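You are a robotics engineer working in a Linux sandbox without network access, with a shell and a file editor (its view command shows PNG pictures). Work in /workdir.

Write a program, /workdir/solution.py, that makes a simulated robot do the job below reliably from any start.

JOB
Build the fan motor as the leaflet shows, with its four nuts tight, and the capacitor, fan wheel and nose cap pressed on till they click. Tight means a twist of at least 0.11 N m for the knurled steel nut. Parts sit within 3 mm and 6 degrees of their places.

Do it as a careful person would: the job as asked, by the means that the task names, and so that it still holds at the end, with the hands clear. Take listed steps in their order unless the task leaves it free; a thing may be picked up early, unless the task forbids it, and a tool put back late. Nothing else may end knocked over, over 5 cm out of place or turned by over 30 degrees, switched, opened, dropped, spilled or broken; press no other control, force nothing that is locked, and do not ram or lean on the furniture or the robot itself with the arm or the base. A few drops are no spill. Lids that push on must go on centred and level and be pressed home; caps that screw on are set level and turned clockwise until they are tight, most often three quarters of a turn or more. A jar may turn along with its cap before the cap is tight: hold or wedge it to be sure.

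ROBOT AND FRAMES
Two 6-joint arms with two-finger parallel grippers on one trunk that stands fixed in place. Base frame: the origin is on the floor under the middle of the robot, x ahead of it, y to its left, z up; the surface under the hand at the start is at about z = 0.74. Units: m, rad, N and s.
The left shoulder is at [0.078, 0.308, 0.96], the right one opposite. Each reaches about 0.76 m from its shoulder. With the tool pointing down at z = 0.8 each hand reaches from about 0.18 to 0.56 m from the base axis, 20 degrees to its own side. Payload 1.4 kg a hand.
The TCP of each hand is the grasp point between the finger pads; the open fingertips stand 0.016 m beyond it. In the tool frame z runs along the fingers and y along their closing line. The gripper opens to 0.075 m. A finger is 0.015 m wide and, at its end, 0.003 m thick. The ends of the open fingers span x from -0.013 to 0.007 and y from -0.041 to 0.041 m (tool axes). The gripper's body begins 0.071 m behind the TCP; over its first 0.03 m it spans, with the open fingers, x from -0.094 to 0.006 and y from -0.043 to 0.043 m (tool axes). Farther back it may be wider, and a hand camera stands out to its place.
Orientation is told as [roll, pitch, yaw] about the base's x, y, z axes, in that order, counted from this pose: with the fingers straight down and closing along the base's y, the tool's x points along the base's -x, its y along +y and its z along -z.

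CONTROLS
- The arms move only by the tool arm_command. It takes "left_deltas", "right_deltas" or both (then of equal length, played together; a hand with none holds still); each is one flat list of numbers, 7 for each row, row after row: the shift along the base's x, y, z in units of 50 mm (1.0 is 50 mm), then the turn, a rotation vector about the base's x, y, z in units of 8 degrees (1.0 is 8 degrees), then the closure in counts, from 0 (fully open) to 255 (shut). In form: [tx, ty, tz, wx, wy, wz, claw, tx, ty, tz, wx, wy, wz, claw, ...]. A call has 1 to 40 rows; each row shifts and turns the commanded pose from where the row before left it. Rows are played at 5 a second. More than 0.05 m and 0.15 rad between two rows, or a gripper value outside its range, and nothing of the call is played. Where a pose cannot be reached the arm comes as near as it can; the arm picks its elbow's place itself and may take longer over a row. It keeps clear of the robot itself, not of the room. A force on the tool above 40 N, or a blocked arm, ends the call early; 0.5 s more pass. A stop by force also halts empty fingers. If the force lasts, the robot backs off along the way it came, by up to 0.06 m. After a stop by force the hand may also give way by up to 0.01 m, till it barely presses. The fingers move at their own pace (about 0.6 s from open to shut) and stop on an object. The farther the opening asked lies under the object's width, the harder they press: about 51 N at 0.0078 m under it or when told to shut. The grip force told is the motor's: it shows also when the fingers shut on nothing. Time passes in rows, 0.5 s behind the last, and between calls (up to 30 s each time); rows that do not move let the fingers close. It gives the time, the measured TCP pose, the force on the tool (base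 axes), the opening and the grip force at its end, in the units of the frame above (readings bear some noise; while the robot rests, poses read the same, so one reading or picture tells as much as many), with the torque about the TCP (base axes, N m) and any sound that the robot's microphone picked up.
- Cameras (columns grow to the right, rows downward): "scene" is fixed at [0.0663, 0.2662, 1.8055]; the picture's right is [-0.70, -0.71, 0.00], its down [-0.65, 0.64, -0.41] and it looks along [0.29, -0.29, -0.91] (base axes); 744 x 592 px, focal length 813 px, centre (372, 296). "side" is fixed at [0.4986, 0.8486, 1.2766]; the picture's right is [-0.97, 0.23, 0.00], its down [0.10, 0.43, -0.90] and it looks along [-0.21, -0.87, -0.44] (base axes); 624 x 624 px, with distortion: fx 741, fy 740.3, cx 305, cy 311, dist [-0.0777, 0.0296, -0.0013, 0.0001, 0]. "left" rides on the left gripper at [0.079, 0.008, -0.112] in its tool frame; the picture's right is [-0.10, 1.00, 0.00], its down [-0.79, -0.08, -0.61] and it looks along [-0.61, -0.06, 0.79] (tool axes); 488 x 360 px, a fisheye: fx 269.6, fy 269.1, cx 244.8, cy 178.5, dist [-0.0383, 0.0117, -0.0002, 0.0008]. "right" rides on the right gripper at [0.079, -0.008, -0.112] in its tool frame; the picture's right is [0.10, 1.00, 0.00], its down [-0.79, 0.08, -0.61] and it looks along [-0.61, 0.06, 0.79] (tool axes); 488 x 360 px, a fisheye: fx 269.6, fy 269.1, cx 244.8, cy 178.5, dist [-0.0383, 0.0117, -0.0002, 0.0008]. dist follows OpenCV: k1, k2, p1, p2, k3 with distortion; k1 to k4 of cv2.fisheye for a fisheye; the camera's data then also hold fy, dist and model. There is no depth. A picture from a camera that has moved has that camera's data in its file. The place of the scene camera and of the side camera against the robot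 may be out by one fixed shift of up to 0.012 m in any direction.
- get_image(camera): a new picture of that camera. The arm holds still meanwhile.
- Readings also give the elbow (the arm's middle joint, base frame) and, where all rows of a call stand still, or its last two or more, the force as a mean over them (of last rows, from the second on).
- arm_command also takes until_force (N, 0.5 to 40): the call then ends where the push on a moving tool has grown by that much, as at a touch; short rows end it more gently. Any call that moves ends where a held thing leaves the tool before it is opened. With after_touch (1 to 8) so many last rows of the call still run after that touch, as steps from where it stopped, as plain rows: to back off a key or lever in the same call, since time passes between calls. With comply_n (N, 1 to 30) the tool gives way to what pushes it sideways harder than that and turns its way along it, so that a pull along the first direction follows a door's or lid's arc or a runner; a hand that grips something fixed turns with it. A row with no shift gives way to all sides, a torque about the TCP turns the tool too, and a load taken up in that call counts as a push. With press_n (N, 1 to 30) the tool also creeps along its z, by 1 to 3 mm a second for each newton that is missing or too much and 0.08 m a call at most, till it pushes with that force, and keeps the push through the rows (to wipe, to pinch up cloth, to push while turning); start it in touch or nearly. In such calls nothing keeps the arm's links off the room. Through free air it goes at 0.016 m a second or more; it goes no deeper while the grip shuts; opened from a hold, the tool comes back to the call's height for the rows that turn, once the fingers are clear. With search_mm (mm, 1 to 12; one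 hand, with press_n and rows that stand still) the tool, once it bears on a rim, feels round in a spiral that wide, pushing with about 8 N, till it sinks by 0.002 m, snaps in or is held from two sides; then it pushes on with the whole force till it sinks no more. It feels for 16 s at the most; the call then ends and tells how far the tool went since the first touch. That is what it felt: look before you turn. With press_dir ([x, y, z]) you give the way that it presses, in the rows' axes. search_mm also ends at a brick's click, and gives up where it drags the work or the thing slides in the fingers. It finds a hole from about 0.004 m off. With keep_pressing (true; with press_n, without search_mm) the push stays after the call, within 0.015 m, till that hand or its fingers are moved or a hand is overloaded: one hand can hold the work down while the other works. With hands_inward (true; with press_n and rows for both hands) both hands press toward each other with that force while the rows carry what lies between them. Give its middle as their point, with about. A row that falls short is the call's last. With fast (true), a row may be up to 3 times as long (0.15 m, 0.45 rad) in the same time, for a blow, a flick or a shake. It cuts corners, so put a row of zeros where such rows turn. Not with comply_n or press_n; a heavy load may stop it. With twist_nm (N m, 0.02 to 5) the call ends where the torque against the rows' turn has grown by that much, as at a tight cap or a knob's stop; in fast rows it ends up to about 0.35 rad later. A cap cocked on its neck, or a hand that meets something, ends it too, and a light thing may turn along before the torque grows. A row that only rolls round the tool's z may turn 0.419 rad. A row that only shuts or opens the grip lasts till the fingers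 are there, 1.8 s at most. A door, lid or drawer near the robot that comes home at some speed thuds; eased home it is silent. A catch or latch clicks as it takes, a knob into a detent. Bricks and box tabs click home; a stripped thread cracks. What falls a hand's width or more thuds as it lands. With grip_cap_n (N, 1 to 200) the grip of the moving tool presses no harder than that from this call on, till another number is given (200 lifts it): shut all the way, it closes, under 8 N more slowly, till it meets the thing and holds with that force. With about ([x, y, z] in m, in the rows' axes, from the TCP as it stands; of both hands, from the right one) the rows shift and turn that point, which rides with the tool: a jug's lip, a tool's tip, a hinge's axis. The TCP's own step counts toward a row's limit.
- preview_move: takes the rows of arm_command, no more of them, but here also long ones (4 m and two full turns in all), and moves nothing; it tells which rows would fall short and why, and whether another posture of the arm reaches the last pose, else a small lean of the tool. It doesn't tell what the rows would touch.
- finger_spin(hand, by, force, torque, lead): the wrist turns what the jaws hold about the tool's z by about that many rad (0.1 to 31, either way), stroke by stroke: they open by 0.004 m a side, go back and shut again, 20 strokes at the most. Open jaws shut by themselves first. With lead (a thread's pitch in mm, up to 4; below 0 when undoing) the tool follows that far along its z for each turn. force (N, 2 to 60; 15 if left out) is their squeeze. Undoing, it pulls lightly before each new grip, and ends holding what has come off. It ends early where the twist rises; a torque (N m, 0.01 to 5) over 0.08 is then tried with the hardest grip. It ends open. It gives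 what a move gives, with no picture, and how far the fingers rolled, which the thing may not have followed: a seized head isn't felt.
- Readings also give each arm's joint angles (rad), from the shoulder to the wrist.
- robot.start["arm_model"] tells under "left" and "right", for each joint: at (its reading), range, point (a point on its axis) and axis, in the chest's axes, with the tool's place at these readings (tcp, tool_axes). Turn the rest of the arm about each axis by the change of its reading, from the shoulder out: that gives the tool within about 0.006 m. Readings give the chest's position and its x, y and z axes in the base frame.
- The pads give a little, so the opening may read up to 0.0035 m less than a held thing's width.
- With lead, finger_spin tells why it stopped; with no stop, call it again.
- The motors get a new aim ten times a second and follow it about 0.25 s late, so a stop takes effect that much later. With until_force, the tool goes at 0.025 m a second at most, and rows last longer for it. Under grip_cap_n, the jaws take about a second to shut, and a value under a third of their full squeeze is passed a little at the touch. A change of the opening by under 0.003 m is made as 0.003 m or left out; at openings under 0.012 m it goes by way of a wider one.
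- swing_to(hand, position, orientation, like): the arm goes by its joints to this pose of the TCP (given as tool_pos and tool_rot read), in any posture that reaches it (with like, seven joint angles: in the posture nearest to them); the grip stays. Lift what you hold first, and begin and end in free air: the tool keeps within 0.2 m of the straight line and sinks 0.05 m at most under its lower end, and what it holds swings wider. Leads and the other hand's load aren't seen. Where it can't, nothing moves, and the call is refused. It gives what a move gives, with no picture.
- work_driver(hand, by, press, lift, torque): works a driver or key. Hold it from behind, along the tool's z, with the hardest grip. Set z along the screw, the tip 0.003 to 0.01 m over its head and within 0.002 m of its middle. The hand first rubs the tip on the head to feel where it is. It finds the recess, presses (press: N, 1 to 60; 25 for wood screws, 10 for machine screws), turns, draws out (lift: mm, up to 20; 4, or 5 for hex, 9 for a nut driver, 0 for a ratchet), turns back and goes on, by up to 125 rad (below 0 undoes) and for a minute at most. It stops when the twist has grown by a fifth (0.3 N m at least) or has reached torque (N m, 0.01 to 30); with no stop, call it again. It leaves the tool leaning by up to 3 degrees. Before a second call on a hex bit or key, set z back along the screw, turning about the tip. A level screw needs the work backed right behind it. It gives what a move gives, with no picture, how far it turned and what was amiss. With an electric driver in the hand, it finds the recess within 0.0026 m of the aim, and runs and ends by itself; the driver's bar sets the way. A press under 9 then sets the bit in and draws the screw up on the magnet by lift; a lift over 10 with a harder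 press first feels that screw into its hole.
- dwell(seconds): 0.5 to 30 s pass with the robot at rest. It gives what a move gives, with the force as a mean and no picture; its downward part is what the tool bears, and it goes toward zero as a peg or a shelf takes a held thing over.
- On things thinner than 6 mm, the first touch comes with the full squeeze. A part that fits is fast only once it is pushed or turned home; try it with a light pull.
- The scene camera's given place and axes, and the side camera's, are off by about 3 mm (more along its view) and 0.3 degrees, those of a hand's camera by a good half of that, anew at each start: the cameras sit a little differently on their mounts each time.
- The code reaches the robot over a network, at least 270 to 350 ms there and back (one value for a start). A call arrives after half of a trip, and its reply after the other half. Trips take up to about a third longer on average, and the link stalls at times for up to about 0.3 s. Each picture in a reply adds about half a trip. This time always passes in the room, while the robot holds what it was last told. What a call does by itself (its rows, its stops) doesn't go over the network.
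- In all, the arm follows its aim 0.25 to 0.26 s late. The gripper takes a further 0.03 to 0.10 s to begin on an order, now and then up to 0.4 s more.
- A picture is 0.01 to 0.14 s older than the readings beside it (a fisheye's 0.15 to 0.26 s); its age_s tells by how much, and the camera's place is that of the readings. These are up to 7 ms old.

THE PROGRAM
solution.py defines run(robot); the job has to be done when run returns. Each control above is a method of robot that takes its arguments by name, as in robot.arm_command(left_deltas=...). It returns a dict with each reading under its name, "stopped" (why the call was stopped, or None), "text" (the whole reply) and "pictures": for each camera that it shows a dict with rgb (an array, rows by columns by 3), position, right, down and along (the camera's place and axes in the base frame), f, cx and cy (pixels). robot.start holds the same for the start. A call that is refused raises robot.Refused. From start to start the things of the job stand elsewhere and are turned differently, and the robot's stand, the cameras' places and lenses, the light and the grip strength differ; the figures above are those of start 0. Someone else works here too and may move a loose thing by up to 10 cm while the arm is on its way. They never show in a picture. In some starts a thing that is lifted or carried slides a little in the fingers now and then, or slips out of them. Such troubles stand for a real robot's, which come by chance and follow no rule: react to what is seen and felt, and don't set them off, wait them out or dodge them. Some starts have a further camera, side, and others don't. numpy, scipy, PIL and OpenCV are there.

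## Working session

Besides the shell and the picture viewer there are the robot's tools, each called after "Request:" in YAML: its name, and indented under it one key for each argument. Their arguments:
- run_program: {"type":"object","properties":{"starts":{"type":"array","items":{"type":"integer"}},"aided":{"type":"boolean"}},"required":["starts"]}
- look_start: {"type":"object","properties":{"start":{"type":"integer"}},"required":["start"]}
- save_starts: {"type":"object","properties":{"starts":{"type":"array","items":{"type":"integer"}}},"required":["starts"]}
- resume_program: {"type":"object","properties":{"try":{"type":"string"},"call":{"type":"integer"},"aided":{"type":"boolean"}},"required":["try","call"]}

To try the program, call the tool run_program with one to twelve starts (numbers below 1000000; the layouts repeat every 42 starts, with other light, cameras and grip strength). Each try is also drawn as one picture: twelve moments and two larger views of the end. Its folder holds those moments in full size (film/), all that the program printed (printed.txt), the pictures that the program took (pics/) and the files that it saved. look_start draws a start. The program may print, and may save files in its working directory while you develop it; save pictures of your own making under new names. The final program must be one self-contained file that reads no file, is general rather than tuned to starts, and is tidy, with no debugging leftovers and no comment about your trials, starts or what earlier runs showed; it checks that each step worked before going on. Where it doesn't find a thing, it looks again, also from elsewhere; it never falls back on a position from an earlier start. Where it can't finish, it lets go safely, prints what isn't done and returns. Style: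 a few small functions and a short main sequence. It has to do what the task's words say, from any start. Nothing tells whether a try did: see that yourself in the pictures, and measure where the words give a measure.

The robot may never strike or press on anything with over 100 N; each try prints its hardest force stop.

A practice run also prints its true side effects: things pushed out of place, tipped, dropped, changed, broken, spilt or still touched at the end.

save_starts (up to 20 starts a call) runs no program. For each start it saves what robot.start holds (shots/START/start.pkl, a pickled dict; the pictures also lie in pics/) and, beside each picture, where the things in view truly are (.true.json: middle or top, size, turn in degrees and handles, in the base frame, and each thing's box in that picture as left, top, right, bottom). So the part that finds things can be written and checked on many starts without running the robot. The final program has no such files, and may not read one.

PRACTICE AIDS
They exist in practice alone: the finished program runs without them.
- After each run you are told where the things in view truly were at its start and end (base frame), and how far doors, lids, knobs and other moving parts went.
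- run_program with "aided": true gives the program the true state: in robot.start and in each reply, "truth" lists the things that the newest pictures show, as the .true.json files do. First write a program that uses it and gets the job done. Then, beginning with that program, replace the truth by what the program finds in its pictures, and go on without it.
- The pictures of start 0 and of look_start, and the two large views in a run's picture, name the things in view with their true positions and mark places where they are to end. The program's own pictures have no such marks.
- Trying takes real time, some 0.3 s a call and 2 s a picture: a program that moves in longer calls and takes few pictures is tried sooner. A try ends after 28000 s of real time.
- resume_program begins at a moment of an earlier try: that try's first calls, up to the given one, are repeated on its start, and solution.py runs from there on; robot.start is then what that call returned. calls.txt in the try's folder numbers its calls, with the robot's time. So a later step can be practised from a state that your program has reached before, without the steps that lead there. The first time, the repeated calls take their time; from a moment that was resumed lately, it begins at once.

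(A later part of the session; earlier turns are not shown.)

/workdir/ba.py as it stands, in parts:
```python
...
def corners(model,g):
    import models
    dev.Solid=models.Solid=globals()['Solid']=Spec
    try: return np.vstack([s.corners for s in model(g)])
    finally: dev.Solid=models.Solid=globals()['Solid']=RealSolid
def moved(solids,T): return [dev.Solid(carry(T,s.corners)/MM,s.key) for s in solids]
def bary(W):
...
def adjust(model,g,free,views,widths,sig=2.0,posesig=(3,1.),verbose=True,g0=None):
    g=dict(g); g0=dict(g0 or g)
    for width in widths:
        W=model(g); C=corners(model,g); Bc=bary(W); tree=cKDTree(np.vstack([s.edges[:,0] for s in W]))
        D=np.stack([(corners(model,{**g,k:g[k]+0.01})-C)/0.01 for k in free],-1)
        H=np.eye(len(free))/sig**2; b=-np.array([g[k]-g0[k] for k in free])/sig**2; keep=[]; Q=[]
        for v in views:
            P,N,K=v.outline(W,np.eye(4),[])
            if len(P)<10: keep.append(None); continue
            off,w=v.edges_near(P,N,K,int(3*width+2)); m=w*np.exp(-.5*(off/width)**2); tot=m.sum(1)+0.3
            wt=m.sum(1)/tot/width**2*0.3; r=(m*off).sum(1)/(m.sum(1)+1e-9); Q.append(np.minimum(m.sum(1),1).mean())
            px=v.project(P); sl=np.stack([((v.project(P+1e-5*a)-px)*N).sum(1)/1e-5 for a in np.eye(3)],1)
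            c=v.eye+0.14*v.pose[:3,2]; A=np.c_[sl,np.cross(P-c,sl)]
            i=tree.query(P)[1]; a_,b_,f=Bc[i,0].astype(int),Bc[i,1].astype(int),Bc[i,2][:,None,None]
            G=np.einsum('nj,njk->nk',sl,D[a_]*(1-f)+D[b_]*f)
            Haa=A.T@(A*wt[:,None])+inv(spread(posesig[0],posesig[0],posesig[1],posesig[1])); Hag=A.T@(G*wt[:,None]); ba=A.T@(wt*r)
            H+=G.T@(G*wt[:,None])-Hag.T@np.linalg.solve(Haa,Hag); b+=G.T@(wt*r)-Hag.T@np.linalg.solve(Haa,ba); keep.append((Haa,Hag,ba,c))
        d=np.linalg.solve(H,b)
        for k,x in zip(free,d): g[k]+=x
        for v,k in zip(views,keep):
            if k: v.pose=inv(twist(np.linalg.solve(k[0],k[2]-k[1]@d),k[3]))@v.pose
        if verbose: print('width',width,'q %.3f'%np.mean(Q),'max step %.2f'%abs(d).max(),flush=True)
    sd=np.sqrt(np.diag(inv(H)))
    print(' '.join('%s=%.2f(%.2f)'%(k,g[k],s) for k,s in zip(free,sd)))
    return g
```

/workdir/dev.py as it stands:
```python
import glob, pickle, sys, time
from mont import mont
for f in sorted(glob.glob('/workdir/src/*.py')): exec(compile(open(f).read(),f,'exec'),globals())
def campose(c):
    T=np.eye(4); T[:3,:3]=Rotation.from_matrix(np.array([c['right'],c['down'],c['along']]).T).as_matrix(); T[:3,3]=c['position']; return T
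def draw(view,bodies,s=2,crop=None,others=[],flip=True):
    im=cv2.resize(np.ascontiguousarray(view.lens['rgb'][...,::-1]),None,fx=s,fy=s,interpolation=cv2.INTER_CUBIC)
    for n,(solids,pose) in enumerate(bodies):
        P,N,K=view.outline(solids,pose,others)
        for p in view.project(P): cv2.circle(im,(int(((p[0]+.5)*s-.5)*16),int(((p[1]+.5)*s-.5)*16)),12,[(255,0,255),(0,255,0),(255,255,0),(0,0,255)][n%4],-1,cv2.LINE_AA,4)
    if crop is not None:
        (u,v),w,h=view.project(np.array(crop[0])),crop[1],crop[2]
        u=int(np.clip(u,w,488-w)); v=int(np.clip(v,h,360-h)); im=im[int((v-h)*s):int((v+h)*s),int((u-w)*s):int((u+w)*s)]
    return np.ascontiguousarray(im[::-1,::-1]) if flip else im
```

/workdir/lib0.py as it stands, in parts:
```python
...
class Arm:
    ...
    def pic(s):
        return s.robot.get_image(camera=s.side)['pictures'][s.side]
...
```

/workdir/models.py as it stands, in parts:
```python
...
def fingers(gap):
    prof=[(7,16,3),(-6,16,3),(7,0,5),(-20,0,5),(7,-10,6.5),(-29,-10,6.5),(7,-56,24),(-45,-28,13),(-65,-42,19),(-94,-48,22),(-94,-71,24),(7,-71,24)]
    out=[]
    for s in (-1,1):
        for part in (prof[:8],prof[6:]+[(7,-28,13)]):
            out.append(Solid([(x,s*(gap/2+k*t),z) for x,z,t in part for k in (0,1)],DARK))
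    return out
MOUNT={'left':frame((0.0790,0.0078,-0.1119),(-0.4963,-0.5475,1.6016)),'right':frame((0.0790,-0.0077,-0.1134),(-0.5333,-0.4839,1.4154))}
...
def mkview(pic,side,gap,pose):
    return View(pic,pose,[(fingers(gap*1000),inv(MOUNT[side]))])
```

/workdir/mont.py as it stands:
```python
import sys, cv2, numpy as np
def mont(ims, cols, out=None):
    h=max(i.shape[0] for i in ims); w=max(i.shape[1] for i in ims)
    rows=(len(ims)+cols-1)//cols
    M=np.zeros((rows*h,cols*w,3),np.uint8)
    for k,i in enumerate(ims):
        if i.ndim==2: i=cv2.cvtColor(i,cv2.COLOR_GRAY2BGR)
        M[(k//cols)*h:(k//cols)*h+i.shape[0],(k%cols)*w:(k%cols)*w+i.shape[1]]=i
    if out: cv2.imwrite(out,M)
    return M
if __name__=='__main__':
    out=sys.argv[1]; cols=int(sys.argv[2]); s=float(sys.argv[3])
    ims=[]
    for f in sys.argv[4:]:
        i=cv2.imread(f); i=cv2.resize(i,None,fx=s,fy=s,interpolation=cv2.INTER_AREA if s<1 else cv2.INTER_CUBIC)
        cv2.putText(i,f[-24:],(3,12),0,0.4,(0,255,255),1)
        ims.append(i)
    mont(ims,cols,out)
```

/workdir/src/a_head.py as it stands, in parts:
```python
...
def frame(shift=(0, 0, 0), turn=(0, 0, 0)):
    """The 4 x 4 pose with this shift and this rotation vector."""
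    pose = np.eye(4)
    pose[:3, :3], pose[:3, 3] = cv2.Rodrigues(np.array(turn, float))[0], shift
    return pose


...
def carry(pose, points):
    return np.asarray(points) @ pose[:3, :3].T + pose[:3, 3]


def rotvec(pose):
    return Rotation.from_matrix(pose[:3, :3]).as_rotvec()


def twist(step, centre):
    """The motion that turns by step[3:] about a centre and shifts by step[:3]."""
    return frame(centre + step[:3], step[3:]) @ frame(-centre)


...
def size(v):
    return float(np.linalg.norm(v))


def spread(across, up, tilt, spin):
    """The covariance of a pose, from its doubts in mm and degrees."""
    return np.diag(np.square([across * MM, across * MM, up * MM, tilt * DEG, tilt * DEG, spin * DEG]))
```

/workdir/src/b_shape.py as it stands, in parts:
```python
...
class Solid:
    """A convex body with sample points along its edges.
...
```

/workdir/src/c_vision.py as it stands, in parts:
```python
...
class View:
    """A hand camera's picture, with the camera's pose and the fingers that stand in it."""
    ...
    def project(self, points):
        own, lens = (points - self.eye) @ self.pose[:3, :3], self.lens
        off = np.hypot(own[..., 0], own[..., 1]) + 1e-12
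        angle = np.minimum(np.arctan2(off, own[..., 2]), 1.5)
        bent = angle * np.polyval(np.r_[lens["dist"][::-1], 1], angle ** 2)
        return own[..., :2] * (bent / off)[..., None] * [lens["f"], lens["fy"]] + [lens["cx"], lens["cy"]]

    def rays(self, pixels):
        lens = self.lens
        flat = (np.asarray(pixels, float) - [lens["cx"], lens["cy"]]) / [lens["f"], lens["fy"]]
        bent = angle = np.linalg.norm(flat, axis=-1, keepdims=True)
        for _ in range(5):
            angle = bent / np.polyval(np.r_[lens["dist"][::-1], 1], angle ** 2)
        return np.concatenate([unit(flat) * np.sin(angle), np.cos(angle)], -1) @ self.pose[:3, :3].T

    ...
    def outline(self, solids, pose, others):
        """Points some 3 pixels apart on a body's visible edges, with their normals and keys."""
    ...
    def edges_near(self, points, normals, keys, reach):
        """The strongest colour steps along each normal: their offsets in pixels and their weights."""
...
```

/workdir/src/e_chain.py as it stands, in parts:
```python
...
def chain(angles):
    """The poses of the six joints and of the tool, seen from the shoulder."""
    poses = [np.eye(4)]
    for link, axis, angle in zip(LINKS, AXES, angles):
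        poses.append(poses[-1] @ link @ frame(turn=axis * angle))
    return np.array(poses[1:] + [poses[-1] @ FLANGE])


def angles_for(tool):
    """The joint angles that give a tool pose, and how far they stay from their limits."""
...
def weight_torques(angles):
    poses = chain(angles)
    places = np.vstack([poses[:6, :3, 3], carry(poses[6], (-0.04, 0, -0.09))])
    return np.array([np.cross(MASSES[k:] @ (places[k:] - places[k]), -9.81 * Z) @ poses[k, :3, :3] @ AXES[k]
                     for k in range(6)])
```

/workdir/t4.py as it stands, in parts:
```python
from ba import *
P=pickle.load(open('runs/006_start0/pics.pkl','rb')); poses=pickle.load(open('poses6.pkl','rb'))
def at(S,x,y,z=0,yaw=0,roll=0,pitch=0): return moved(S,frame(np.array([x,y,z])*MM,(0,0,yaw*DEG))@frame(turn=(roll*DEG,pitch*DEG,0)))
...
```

```bash
cd /workdir && cat > t7.py <<'EOF'
from models import *
from scipy.optimize import least_squares
D=pickle.load(open('calib.pkl','rb')); B=frame((0.439,-0.01,0.751))
def run(side,runs,mode,show=False):
    s=1 if side=='left' else -1; S=frame((.06,.3*s,.96))
    E=[d for d in D if d['side']==side and d['run'] in runs and d['q']>0.3]
    for d in E:
        d['a']=angles_for(inv(S)@d['read'])[0]; d['g']=weight_torques(d['a']); 
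        j=d['cq']; d['lag']=np.array([-s*j[0],j[1],j[2]-np.pi/2,j[3],s*(j[4]-np.pi/2),-s*j[5]])-d['a']
        w,V=np.linalg.eigh(inv(inv(d['info']+np.eye(6))+spread(.2,.2,.05,.05))); d['W']=(V*np.sqrt(w)).T
    def pred(x,d):
        a=d['a']+x[:6]+x[6:12]*d['g']+x[24:30]*np.tanh(d['lag']/0.002)+x[30:36]*np.tanh(d['g']/0.1)
        return frame(x[12:15],x[15:18])@inv(B)@S@chain(a)[6]@MOUNT[side]@frame(x[18:21],x[21:24])
    sig=np.r_[[.05]*6,np.array([0,.002,.004,.03,.03,0])*('g' in mode),np.r_[[.01]*3,[.01]*3]*('b' in mode),[.002]*3,[.004]*3,np.array([.005]*6)*('l' in mode),np.array([0,0,0,.005,.005,0])*('s' in mode)]
    def err(x,d):
        T=pred(x,d)@inv(d['cam']); return np.r_[carry(T,d['c'])-d['c'],rotvec(T)]
    r=least_squares(lambda u:np.r_[np.ravel([d['W']@err(u*sig,d) for d in E]),u],np.zeros(len(sig)),loss='soft_l1'); x=r.x*sig
    e=np.array([err(x,d) for d in E])/np.r_[[MM]*3,[DEG]*3]
    print(side,runs,mode,'cost %.0f n %d'%(r.cost,6*len(E)),'med',np.median(abs(e),0).round(2)*1.5)
    print('  off',(x[:6]/DEG).round(2),'grav',(x[6:12]/DEG).round(3),'base',(x[12:15]/MM).round(1),(x[15:18]/DEG).round(2),'\n  mount',(x[18:21]/MM).round(1),(x[21:24]/DEG).round(2),'lash',(x[24:30]/DEG).round(2),(x[30:36]/DEG).round(2))
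    if show:
        for d,k in zip(E,e): print(d['run'],d['i'],d['tag'],k.round(2),'chi %.1f'%size(d['W']@err(x,d)),(d['lag']*1000).round(0))
for side in ('left','right'):
    for mode in ('','g','gb','gbl','gbls'): run(side,(6,),mode)
run('right',(6,7),'gbl',True)
EOF
time python3 t7.py
```

```text
left (6,)  cost 480 n 90 med [2.46  4.995 1.47  0.285 0.225 0.12 ]
  off [-0.16  1.63 -2.11  3.68  2.32  1.33] grav [-0. -0. -0.  0. -0.  0.] base [ 0. -0.  0.] [-0. -0.  0.] 
  mount [-1.2  3.2  4. ] [-0.12 -0.29 -0.1 ] lash [0. 0. 0. 0. 0. 0.] [0. 0. 0. 0. 0. 0.]
left (6,) g cost 343 n 90 med [1.2   3.315 1.02  0.57  0.585 0.495]
  off [-0.17  2.26 -3.17  2.61  2.38  1.14] grav [-0.    -0.05   0.18   1.154 -5.053 -0.   ] base [-0.  0.  0.] [ 0. -0. -0.] 
  mount [-1.2  3.6  2. ] [ 0.46 -0.08 -0.01] lash [0. 0. 0. 0. 0. 0.] [0. 0. 0. 0. 0. 0.]
left (6,) gb cost 51 n 90 med [0.24  0.405 0.27  0.105 0.21  0.105]
  off [-0.66 -0.07  0.26  2.92  1.73  0.66] grav [0.    0.06  0.069 0.51  1.774 0.   ] base [17.5 -2.5  5.6] [-0.06 -1.26 -0.13] 
  mount [-1.9  1.   1.9] [-0.17 -0.03  0.03] lash [0. 0. 0. 0. 0. 0.] [0. 0. 0. 0. 0. 0.]
left (6,) gbl cost 47 n 90 med [0.18  0.315 0.225 0.075 0.21  0.09 ]
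  off [-0.66  0.07  0.27  2.97  1.71  0.66] grav [-0.     0.054  0.067  0.424  2.093 -0.   ] base [17.6 -2.6  6. ] [-0.09 -1.34 -0.13] 
  mount [-1.8  1.1  2. ] [-0.21 -0.03  0.03] lash [ 0.   -0.01  0.01 -0.02 -0.03 -0.02] [0. 0. 0. 0. 0. 0.]
left (6,) gbls cost 43 n 90 med [0.345 0.255 0.195 0.06  0.18  0.09 ]
  off [-0.63  0.18  0.26  2.84  1.73  0.69] grav [ 0.     0.046  0.068  0.297  1.408 -0.   ] base [17.3 -2.9  6.1] [-0.07 -1.29 -0.12] 
  mount [-1.6  1.1  1.9] [-0.23 -0.05  0.01] lash [-0.   -0.01  0.02 -0.01 -0.02 -0.02] [-0.    0.   -0.    0.17  0.12  0.  ]
right (6,)  cost 815 n 156 med [2.355 3.81  2.625 0.54  0.39  0.255]
  off [-1.49  1.81 -1.71  2.81  1.38 -0.04] grav [ 0. -0.  0.  0. -0.  0.] base [-0.  0.  0.] [-0.  0. -0.] 
  mount [ 1.2  1.4 -2.2] [-0.32  0.7   0.16] lash [0. 0. 0. 0. 0. 0.] [0. 0. 0. 0. 0. 0.]
right (6,) g cost 715 n 156 med [1.695 2.745 1.23  0.465 0.495 0.33 ]
  off [-1.37  2.42 -2.52  2.48  1.31  0.02] grav [-0.    -0.052  0.14   0.434 -3.156  0.   ] base [ 0. -0. -0.] [ 0. -0. -0.] 
  mount [ 0.7  1.5 -2.8] [-0.1   0.5   0.17] lash [0. 0. 0. 0. 0. 0.] [0. 0. 0. 0. 0. 0.]
right (6,) gb cost 142 n 156 med [0.6   0.765 0.735 0.06  0.195 0.15 ]
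  off [-0.44 -0.06  0.66  2.64  1.88  0.81] grav [ 0.     0.062 -0.039  0.315  1.063 -0.   ] base [15.1 -2.6  3.5] [ 0.11 -1.18  0.19] 
  mount [ 1.7 -0.  -0.8] [-0.16  0.06  0.01] lash [0. 0. 0. 0. 0. 0.] [0. 0. 0. 0. 0. 0.]
right (6,) gbl cost 138 n 156 med [0.6   0.585 0.495 0.09  0.18  0.165]
  off [-0.43  0.01  0.67  2.63  1.87  0.84] grav [-0.     0.056 -0.033  0.298  1.151 -0.   ] base [15.2 -2.6  3.3] [ 0.1  -1.17  0.19] 
  mount [ 1.7  0.1 -0.9] [-0.16  0.07  0.01] lash [ 0.03 -0.05 -0.01  0.    0.02 -0.  ] [0. 0. 0. 0. 0. 0.]
right (6,) gbls cost 130 n 156 med [0.57  0.66  0.57  0.075 0.135 0.165]
  off [-0.45 -0.01  0.87  2.54  1.88  0.8 ] grav [-0.     0.055 -0.063  0.172  0.748 -0.   ] base [15.1 -2.5  3.6] [ 0.08 -1.14  0.18] 
  mount [ 1.7 -0.2 -0.6] [-0.22  0.07  0.01] lash [ 0.03 -0.04 -0.02  0.02  0.03 -0.  ] [ 0.   -0.    0.    0.19  0.16  0.  ]
right (6, 7) gbl cost 205 n 288 med [0.405 0.54  0.27  0.06  0.09  0.12 ]
  off [-0.47 -0.3   0.84  2.64  1.83  0.83] grav [-0.     0.068 -0.04   0.375  1.313 -0.   ] base [15.4 -2.5  3.2] [ 0.12 -1.15  0.18] 
  mount [ 1.5 -0.2 -0.3] [-0.22  0.09  0.03] lash [ 0.05 -0.03 -0.01  0.01  0.04  0.01] [0. 0. 0. 0. 0. 0.]
6 0 base [ 0.59 -1.35 -0.45 -0.04 -0.19 -0.13] chi 7.5 [  0.  -2.  10. -10.  -5.   4.]
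6 1 base [ 0.77 -0.64 -0.01  0.1  -0.01 -0.11] chi 4.7 [ -2.   3.  -5.  -1.   5. -10.]
6 2 base [ 0.26 -0.38 -0.11  0.11 -0.06 -0.13] chi 2.9 [ 1.  3.  5. -8.  2. -6.]
6 3 base [-0.54  0.83  0.68  0.1  -0.22  0.14] chi 5.9 [ -2.   3. -18.  12.   5. -10.]
6 4 base [ 0.03 -0.37  0.35  0.12 -0.32 -0.16] chi 4.6 [-1. -5.  0. -3.  6. -8.]
6 5 base [-0.09  0.04  0.11  0.1  -0.19  0.15] chi 2.6 [-0. -5.  3. -2. -6.  0.]
6 6 base [ 0.5  -1.54 -0.68 -0.05  0.01 -0.18] chi 6.6 [ -0.  15. -17.   6.   2.   8.]
6 7 base [ 0.25 -0.4   0.04  0.    0.08  0.03] chi 2.0 [ 4.  9. -3. -3. -2. -2.]
6 8 base [ 0.41 -0.62 -1.23 -0.12 -0.03 -0.34] chi 7.6 [  3.  22.   3. -19.  -3.   4.]
6 9 base [ 0.32  0.05  0.   -0.04  0.28 -0.06] chi 2.6 [ -5.   2.  -1.  -0.  12. -12.]
6 10 base [ 1.38 -0.18  0.74 -0.08  0.8  -0.09] chi 7.2 [  6.   8.   3. -12.  -7.   6.]
6 20 plate [ 0.87  1.45 -0.59  0.01  0.3   0.05] chi 6.7 [  2.  19. -20.   3.   0.   4.]
6 21 fan [-0.96  0.61  0.76 -0.24  0.19 -0.14] chi 3.8 [-0. -2.  7. -7.  2. -3.]
6 22 plate [ 0.31 -1.06 -0.18  0.05  0.24 -0.1 ] chi 5.2 [-1.  4. -6.  3. -3.  6.]
6 23 fan [-0.77  0.56  0.17 -0.   -0.06 -0.16] chi 2.1 [-1. 13. -5. -6.  3. -4.]
6 24 plate [-0.68  1.67 -0.18 -0.02  0.05  0.2 ] chi 5.9 [ 2.  4. -0. -2.  7. -2.]
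6 25 fan [ 0.98  7.76 -1.59 -0.03 -0.02  0.19] chi 10.6 [ 2.  3.  2. -5.  7.  6.]
6 26 nose [ 0.57  1.95  4.33 -1.17  0.59  0.09] chi 4.6 [ 5.  7.  0. -8. -5. 12.]
6 27 nose [-0.5   0.32  1.59 -0.28 -0.2   0.1 ] chi 4.2 [  4.  36.  26. -62.  -0.   0.]
6 28 nose [-0.7  -2.61 -0.75 -0.08 -0.06 -0.09] chi 9.4 [  -5.  115.   55. -171.   32.  -11.]
6 29 nut [-0.56 -0.98 -0.11 -0.02  0.16 -0.06] chi 4.9 [ 21.  29.  57. -98.   2.  21.]
6 30 nut [ 0.48 -0.31 -0.08  0.16  0.06  0.11] chi 2.1 [  29.   78.   52. -144.   -2.   21.]
6 31 nut [-0.15  0.2  -0.84  0.02 -0.13 -0.1 ] chi 2.6 [  23.  125.   43. -186.    8.   22.]
6 32 cap [ 0.24 -0.19 -0.61  0.1  -0.32 -0.17] chi 4.0 [  19.   57.   47. -112.   -4.   22.]
6 33 cap [-0.12 -0.31 -0.32  0.02 -0.22  0.02] chi 1.8 [  14.   75.   39. -125.   15.   11.]
6 34 cap [-0.12  0.16 -0.4   0.05 -0.09 -0.06] chi 1.2 [  35.  250.   53. -319.  -19.   25.]
7 0 0 [ 0.34 -0.65 -0.11 -0.1   0.   -0.12] chi 4.3 [  0.   2.  -2.   1.  -3. -11.]
7 1 j0+1 [ 0.57 -0.74  0.03  0.04 -0.01 -0.05] chi 4.2 [ 0. -0.  0.  2. -4. -1.]
7 2 j0-1 [-1.07  1.17  0.2   0.04 -0.07  0.13] chi 7.3 [ 1.  1. -2.  2. -3. -2.]
7 3 j1+1 [-0.39  0.75  0.47  0.05 -0.03  0.1 ] chi 4.8 [ 1. -6.  2. -1. -2. -1.]
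7 4 j1-1 [ 0.16 -0.2  -0.25 -0.05  0.11 -0.03] chi 2.1 [-2. -0.  0.  2.  1. -1.]
7 5 j2+1 [ 0.04 -0.11 -0.02 -0.03  0.07 -0.07] chi 1.3 [ 2. -1.  2. -4. -2. -2.]
7 6 j2-1 [-0.25  0.23  0.27 -0.01 -0.01  0.07] chi 2.1 [-1.  1.  1.  2.  1. -0.]
7 7 j3+1 [ 0.28 -0.29 -0.09 -0.02  0.01 -0.12] chi 2.5 [ 1. -1.  1. -6.  0. -2.]
7 8 j3-1 [-0.22  0.12  0.41 -0.04  0.05  0.02] chi 1.7 [ 0. -0. -3.  8. -1. -1.]
7 9 j4+1 [-0.27  0.1   0.61  0.05  0.03 -0.02] chi 2.6 [ 0.  2. -8.  4.  5. -2.]
7 10 j4-1 [-0.03  0.01  0.09 -0.1  -0.04 -0.03] chi 1.5 [-0.  1. -0.  1. -3.  0.]
7 11 j5+1 [ 0.2  -0.22  0.13 -0.04 -0.09  0.  ] chi 2.2 [ 1.  1. -5.  4. -3. -5.]
7 12 j5-1 [-0.3   0.43 -0.15  0.02  0.02 -0.03] chi 2.6 [-0. -0.  4. -4. -1.  6.]
7 13 claw50 [-0.18  0.44  0.24 -0.01  0.02  0.04] chi 2.4 [ 0. -4.  2.  1. -2.  3.]
7 14 claw100 [-0.17  0.26 -0.04  0.01  0.02  0.05] chi 1.7 [ 0. -2. -1.  2. -2.  3.]
7 15 claw150 [-0.15  0.32  0.08  0.01 -0.    0.05] chi 1.8 [ 0. -2.  1.  1. -2.  3.]
7 16 claw200 [-0.11  0.29 -0.09 -0.01  0.07  0.06] chi 1.9 [ 0. -2.  0.  2. -2.  3.]
7 17 claw220 [-0.19  0.28 -0.11 -0.02  0.05  0.06] chi 2.0 [ 0. -2.  0.  2. -2.  3.]
7 18 claw240 [-0.16  0.37 -0.17 -0.03  0.05  0.04] chi 2.2 [ 0. -3.  1.  1. -2.  3.]
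7 19 claw255 [-0.16  0.33 -0.07 -0.02  0.06  0.05] chi 2.1 [ 0. -2.  1.  1. -2.  3.]
7 20 claw200 [-0.13  0.35 -0.06 -0.04  0.05  0.04] chi 1.9 [ 0. -3.  2.  1. -2.  3.]
7 21 claw0 [-0.21  0.25 -0.13 -0.01  0.03  0.04] chi 1.8 [ 0. -3.  2.  1. -2.  3.]
real	2m38.394s
user	2m40.050s
sys	0m0.129s
```

```bash
cd /workdir && cat exp2.py | tail -22; python3 -c "
import pickle,cv2,numpy as np
from mont import mont
P=pickle.load(open('runs/007_start0/pics.pkl','rb'))
print([(i,p[0],p[6],p[7]) for i,p in enumerate(P)][20:])
mont([cv2.resize(p[1]['rgb'][...,::-1][::-1,::-1],None,fx=1.5,fy=1.5,interpolation=cv2.INTER_CUBIC) for p in P if p[0].startswith('grip')][:6],2,'v/a.png')
"
```

```text
    R.play(R.rowsq(R.lifted(q0,0.94))+R.rowsq(q0,hold=2)); snap(R,'0')
    for j in range(6):
        for s in (1,-1):
            d=np.zeros(6); d[j]=s*0.05
            R.play(R.rowsq(q0+d,hold=1)+R.rowsq(q0,step=0.004,turn=0.015,hold=1)); snap(R,'j%d%+d'%(j,s)); print(j,s,np.round(R.q-R.cq,3),R.err())
    for ax in range(3):
        p0,R0=R.kin.fk(q0)[:2]; out=[]
        for k in list(range(0,8))+list(range(8,-8,-1))+list(range(-8,1)):
            R.go(p0+np.eye(3)[ax]*k*0.0007,R0); out.append('%.1f:%s'%(k*0.7,np.round((R.p-p0)*1000,1)))
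        print('axis',ax,' '.join(out))
    for k in range(3):
        R.read(robot.dwell(seconds=2)); print(R.err())
    for c in (50,100,150,200,220,240,255,200,0):
        R.claw=c; R.play([[0]*6+[c]]*4); print(c,R.gap,R.r['right_grip_force']); snap(R,'claw%d'%c)
    # the right gripper seen by the left camera
    Rt=tool(0,np.radians(25)); p=np.array([0.40,-0.03,0.93]); q,e=R.kin.ik(p,Rt); R.claw=150; R.play(R.rowsq(q,hold=2))
    for yaw,lean in ((-90,50),):
        Rl=tool(np.radians(yaw),np.radians(lean)); ql,e=L.kin.ik(p+[0,0.16,0.06],Rl); print(e,ql); L.play(L.rowsq(ql,hold=2))
    for yaw in (0,45,90):
        q,e=R.kin.ik(p,tool(np.radians(yaw),np.radians(25))); R.play(R.rowsq(q,hold=2)); snap(L,'grip%d'%yaw); snap(R,'gripR%d'%yaw)
        robot.get_image(camera='side')
    pickle.dump(PICS,open('pics.pkl','wb'))
[(20, 'claw200', 'right', 0.016), (21, 'claw0', 'right', 0.0752), (22, 'grip0', 'left', 0.0752), (23, 'gripR0', 'right', 0.0304), (24, 'grip45', 'left', 0.0752), (25, 'gripR45', 'right', 0.0304), (26, 'grip90', 'left', 0.0752), (27, 'gripR90', 'right', 0.0304)]
```

View /workdir/v/a.png

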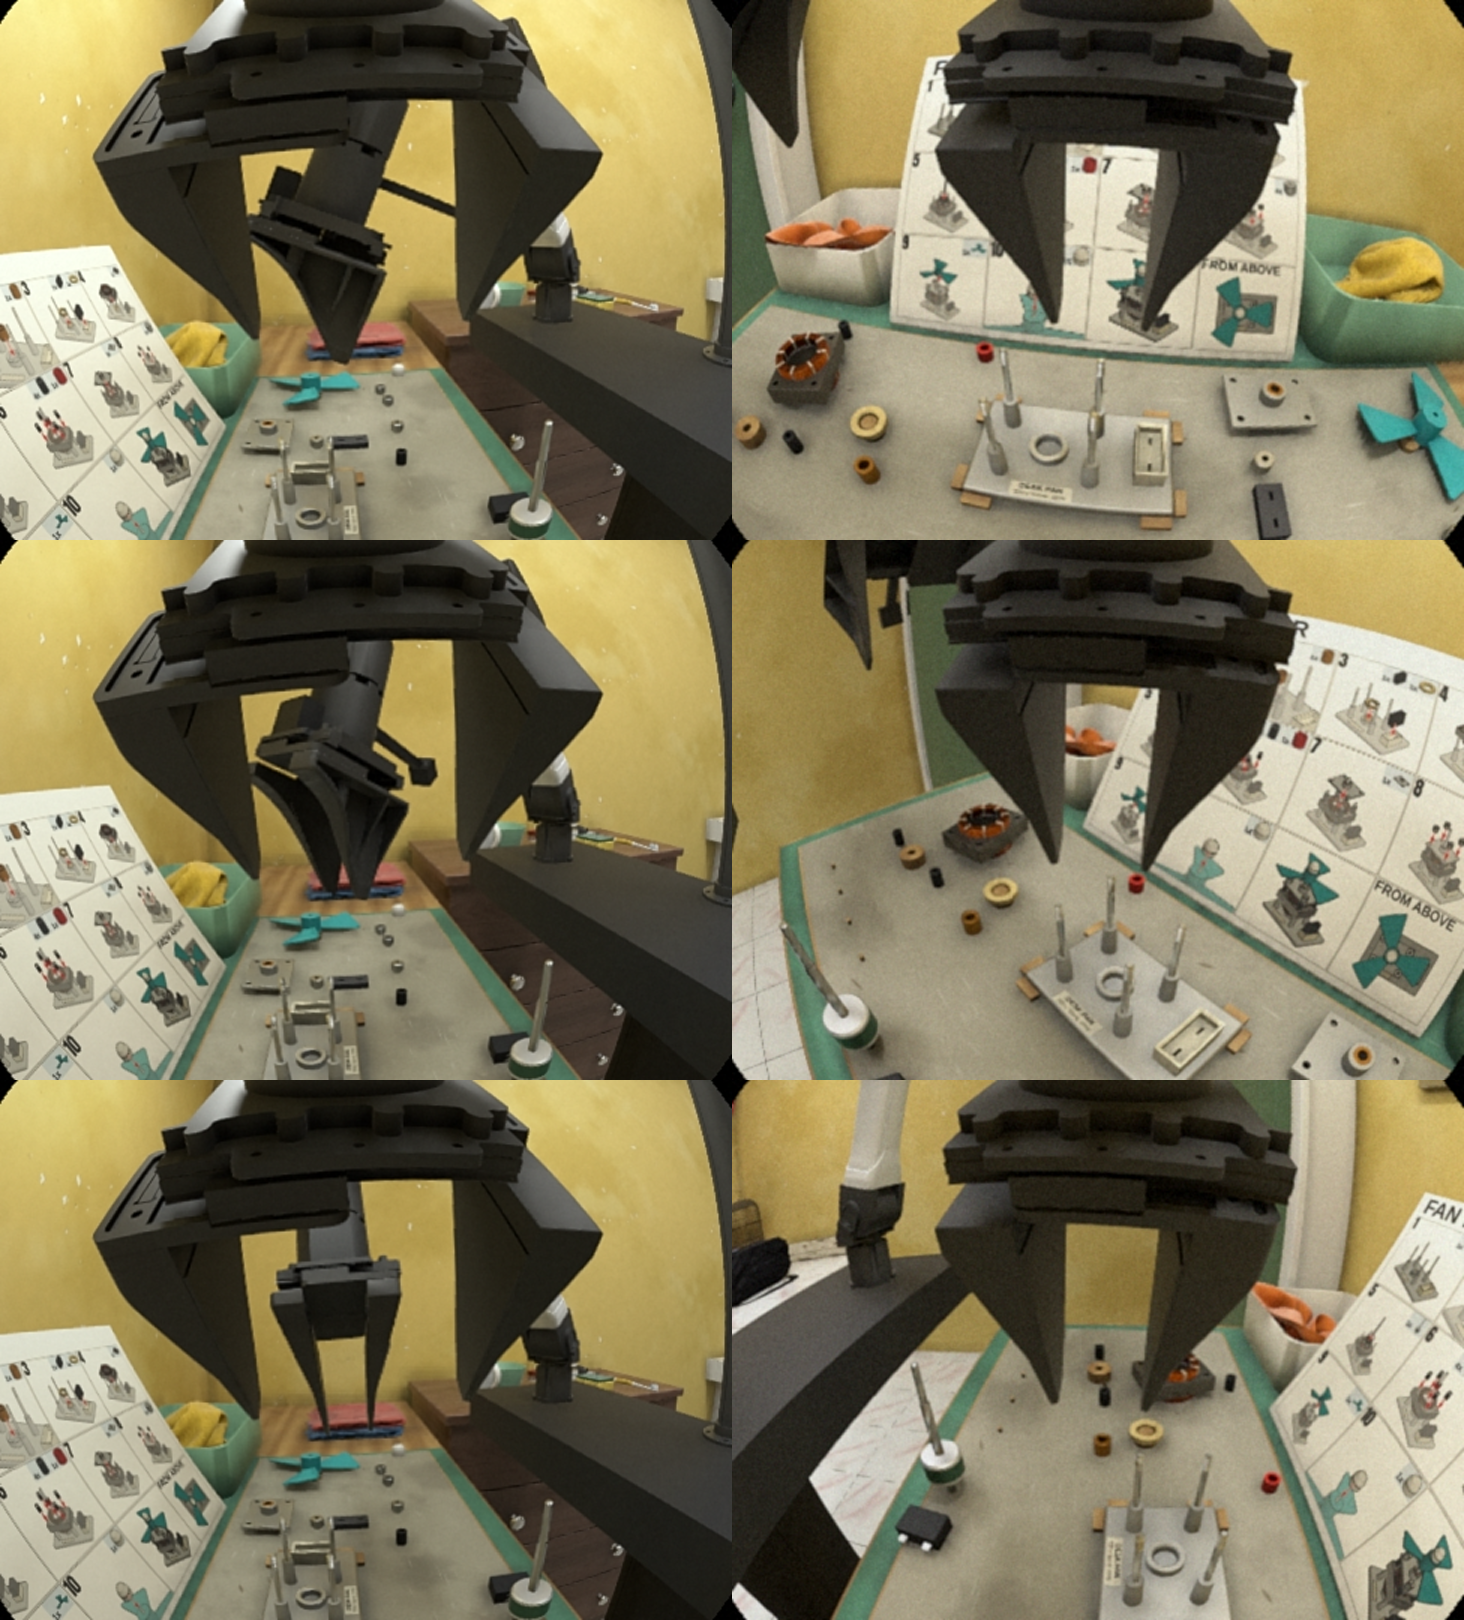

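```bash
cd /workdir && cat > t8.py <<'EOF'
from ba import *
import ba
P=pickle.load(open('runs/006_start0/pics.pkl','rb')); P7=pickle.load(open('runs/007_start0/pics.pkl','rb'))
ZS=[16,0,-15,-30,-45,-56]
G=dict(t0=3,t1=5,t2=8.5,t3=14.5,t4=20.5,t5=24,f0=-6,f1=-18,f2=-28,f3=-38,f4=-62,f5=-94,tip=16,e=0,b=7)
def fing(g,gap):
    S=[]; Zs=[g['tip']]+ZS[1:]
    for s in (-1,1):
        for k in range(5):
            S.append(Solid([(x,s*(gap/2+g['e']+t*g['t%d'%j]),Zs[j]) for j in (k,k+1) for x in (g['b'],g['f%d'%j]) for t in (0,1)],DARK))
    return S+[box((-94,6),(-43,43),(-101,-71),None)]+[box((-94,7),(s*gap/2,s*(gap/2+20)),(-71,-56),None) for s in (-1,1)]
def multi(groups,g,free,widths,sig=3.):
    g=dict(g); g0=dict(g)
    for width in widths:
        H=np.eye(len(free))/sig**2; b=-np.array([g[k]-g0[k] for k in free])/sig**2; keep=[]
        for model,views,ps in groups:
            W=model(g); C=corners(model,g); Bc=bary(W); tree=cKDTree(np.vstack([s.edges[:,0] for s in W]))
            D=np.stack([(corners(model,{**g,k:g[k]+0.01})-C)/0.01 for k in free],-1); A_=[];G_=[];w_=[];r_=[]
            for v in views:
                Pp,N,K=v.outline(W,np.eye(4),[]); ok=Pp[:,2]>-0.052; Pp,N,K=Pp[ok],N[ok],K[ok]
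                off,w=v.edges_near(Pp,N,K,int(3*width+2)); m=w*np.exp(-.5*(off/width)**2); tot=m.sum(1)+0.3
                w_.append(m.sum(1)/tot/width**2*0.3/len(views)); r_.append((m*off).sum(1)/(m.sum(1)+1e-9))
                px=v.project(Pp); sl=np.stack([((v.project(Pp+1e-5*a)-px)*N).sum(1)/1e-5 for a in np.eye(3)],1); A_.append(np.c_[sl,np.cross(Pp,sl)])
                i=tree.query(Pp)[1]; a_,b_,f=Bc[i,0].astype(int),Bc[i,1].astype(int),Bc[i,2][:,None,None]; G_.append(np.einsum('nj,njk->nk',sl,D[a_]*(1-f)+D[b_]*f))
            A,Gm,wt,r=np.vstack(A_),np.vstack(G_),np.hstack(w_),np.hstack(r_); cur=views[0].acc
            Pi=inv(spread(ps[0],ps[0],ps[1],ps[1])); Haa=A.T@(A*wt[:,None])+Pi; Hag=A.T@(Gm*wt[:,None]); ba_=A.T@(wt*r)-Pi@cur
            H+=Gm.T@(Gm*wt[:,None])-Hag.T@np.linalg.solve(Haa,Hag); b+=Gm.T@(wt*r)-Hag.T@np.linalg.solve(Haa,ba_); keep.append((Haa,Hag,ba_))
        d=np.linalg.solve(H,b)
        for k,x in zip(free,d): g[k]+=x
        for (_,views,_),k in zip(groups,keep):
            st=np.linalg.solve(k[0],k[2]-k[1]@d)
            for v in views: v.pose=inv(twist(st,np.zeros(3)))@v.pose; v.acc=v.acc+st
    print(' '.join('%s=%.2f(%.2f)'%(k,g[k],s) for k,s in zip(free,np.sqrt(np.diag(inv(H)))))); return g
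def own(pic,side):
    v=View(pic,MOUNT[side].copy(),[]); v.rgb=cv2.GaussianBlur(pic['rgb'].astype(np.float32),(0,0),.6); v.acc=np.zeros(6); return v
groups=[(lambda g:fing(g,75.2),[own(P[i][1],'left') for i in (35,37,39,43,45,48,49)],(1.5,.2)),(lambda g:fing(g,75.2),[own(P[i][1],'right') for i in (0,2,5,26,29,32,33)],(1.5,.2))]
for i in (14,15,16,18,19): groups.append((lambda g,i=i:fing(g,P7[i][7]*1000),[own(P7[i][1],'right')],(1.5,.2)))
for i in (22,24,26):
    T=np.eye(4); T[:3,:3],T[:3,3]=P7[i+1][4],P7[i+1][3]; v=own(P7[i][1],'left'); v.pose=inv(T)@campose(P7[i][1]); v.fingers=[(fingers(75.2),inv(MOUNT['left']))]
    f=Fit([v],fing(G,30.4),np.eye(4),spread(10,10,3,3),tries=600); v.pose=inv(f.pose)@v.pose; groups.append((lambda g:fing(g,30.4),[v],(3,2)))
g=multi(groups,G,[k for k in G if k not in('b','f5')],[3,3,2,2,1.5,1.5,1,1,.8,.8,.7,.7])
for m,V,_ in groups: print(np.r_[V[0].acc[:3]/MM,V[0].acc[3:]/DEG].round(2))
mont([draw(groups[k][1][0],[(groups[k][0](g),np.eye(4))],s,((-.015,0,-.02),w,w*.75)) for k,s,w in ((0,1.6,160),(3,1.6,160),(6,1.6,160),(7,4,64),(8,4,64),(9,4,64))],3,'v/a.png')
EOF
time python3 t8.py
```

```text
t0=1.84(0.27) t1=3.98(0.16) t2=6.45(0.16) t3=12.38(0.17) t4=18.67(0.17) t5=23.13(0.33) f0=-5.44(1.19) f1=-15.28(0.73) f2=-24.58(0.64) f3=-33.61(0.82) f4=-60.30(1.85) tip=10.85(0.41) e=-0.02(0.06)
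[ 2.12  1.58  4.27  0.09 -0.01 -0.08]
[-0.59 -1.69  4.34  0.03  0.01  0.02]
[ 0.31 -1.77  2.51  0.07 -0.06  0.01]
[ 0.26 -1.69  2.81  0.05 -0.05  0.07]
[ 1.74 -1.85  0.81  0.04 -0.03  0.05]
[ 1.82 -1.92  1.29  0.02  0.01 -0.15]
[ 0.44 -1.72  0.87  0.03 -0.04  0.  ]
[-0.13  0.95  2.19 -0.29 -0.82  0.62]
[ 0.07  0.58  4.21 -0.63  0.78 -1.74]
[-2.48 -0.08  4.75  0.03  0.38 -0.49]
real	0m48.445s
user	0m47.498s
sys	0m1.241s
```

View /workdir/v/a.png

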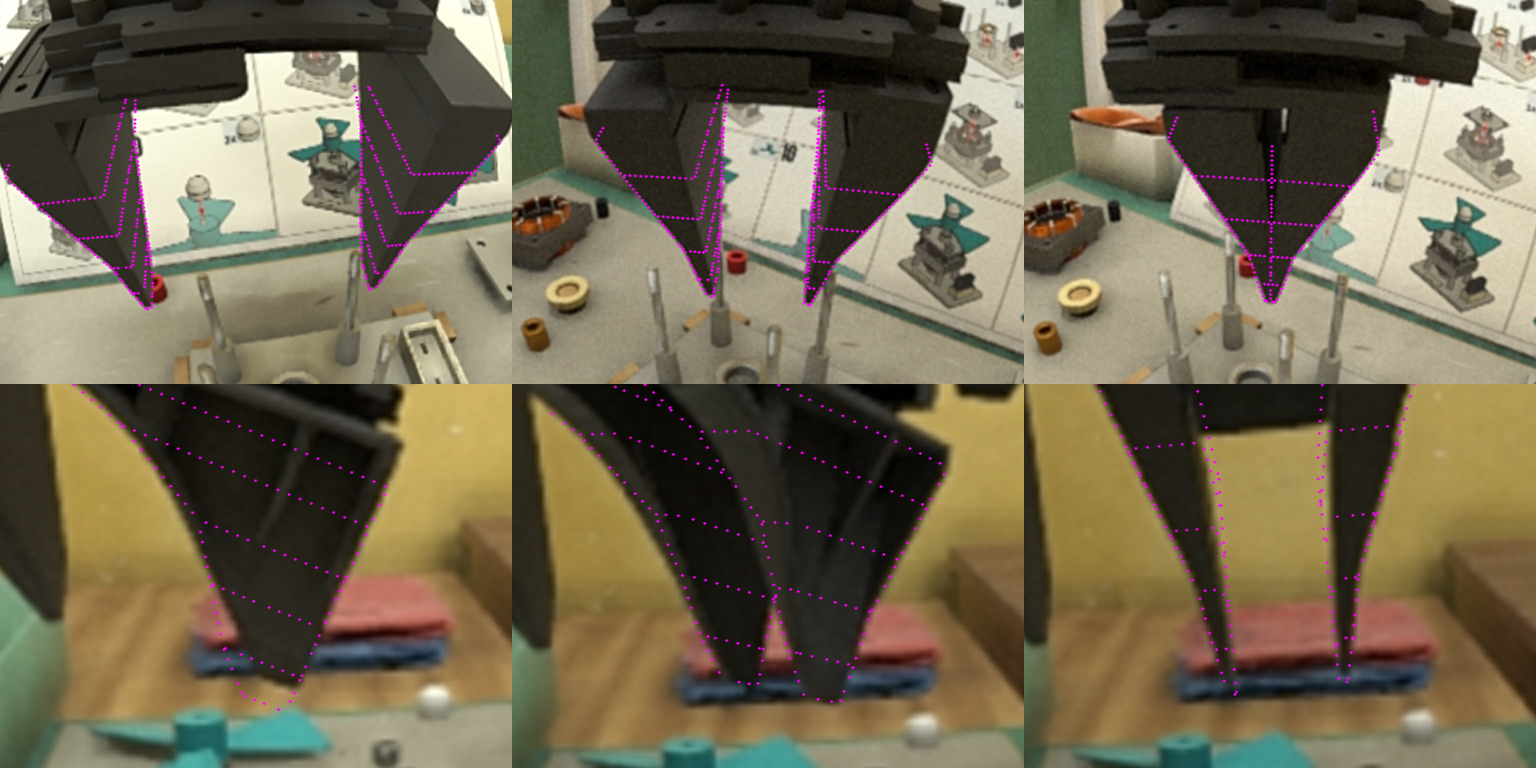

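```bash
cd /workdir && cat > t9.py <<'EOF'
from ba import *
P=pickle.load(open('runs/006_start0/pics.pkl','rb')); P7=pickle.load(open('runs/007_start0/pics.pkl','rb')); D=pickle.load(open('calib.pkl','rb')); B=frame((0.439,-0.01,0.751))
cam={(d['run'],d['i']):d['cam'] for d in D}
def fitcam(p,gap):
    T=inv(B)@campose(p[1]); v=mkview(p[1],p[6],gap,T); f=Fit([v],BENCH+BASE,np.eye(4),spread(8,8,2.5,2.5),centre=T[:3,3]+.14*T[:3,2],tries=600); v.pose=inv(f.pose)@T; print(round(f.quality,2),end=' '); return v
V={i:fitcam(P7[i],P7[i][7]) for i in range(22,28)}
def tri(obs):
    A=np.zeros((3,3)); b=np.zeros(3)
    for v,(x,y) in obs:
        d=v.rays([487-x/1.5,359-y/1.5]); M=np.eye(3)-np.outer(d,d); A+=M; b+=M@v.eye
    return (np.linalg.solve(A,b)/MM).round(0)
def onz(v,xy,z):
    d=v.rays([487-xy[0]/1.5,359-xy[1]/1.5]); return ((v.eye+d*(z*MM-v.eye[2])/d[2])/MM).round(0)
print('\nleaflet foot L',onz(V[23],(890-732,325),-11),'R',onz(V[23],(1290-732,362),-11))
print('binL foot',onz(V[23],(790-732,290),-11),onz(V[23],(885-732,307),-11),'binR',onz(V[23],(1310-732,345),-11))
G=dict(x=135,y0=-215,y1=210,h=300,a=30)
def model(g): return BENCH+BASE+moved([box((0,1),(g['y0'],g['y1']),(0,g['h']),LIGHT)],frame((g['x']*MM,0,-.011),(0,g['a']*DEG,0)))
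VV=list(V.values())+[mkview(P[i][1],P[i][6],.0752,cam[6,i]) for i in (0,1,2,5,10,35,36,37,38,39,40,24,46)]
g=adjust(model,G,list(G),VV,[12,12,12,8,8,8,6,6,4,4,3,3,2,2,1.5,1],sig=30,posesig=(.1,.02),verbose=False)
beam=moved([box((-40,120),(-360,360),(840,900),DARK)],inv(B))
mont([draw(v,[(model(g)[-1:],np.eye(4)),(beam,np.eye(4))],1.5) for v in (V[22],V[23],V[27],VV[6+8])],2,'v/a.png')
EOF
time python3 t9.py
```

```text
0.49 0.53 0.52 0.55 0.51 0.56 
leaflet foot L [131. 200. -11.] R [ 134. -221.  -11.]
binL foot [161. 396. -11.] [160. 224. -11.] binR [ 163. -256.  -11.]
x=135.66(0.12) y0=-222.66(0.26) y1=202.88(0.25) h=302.15(0.42) a=28.56(0.08)
real	0m20.798s
user	0m21.095s
sys	0m0.948s
```

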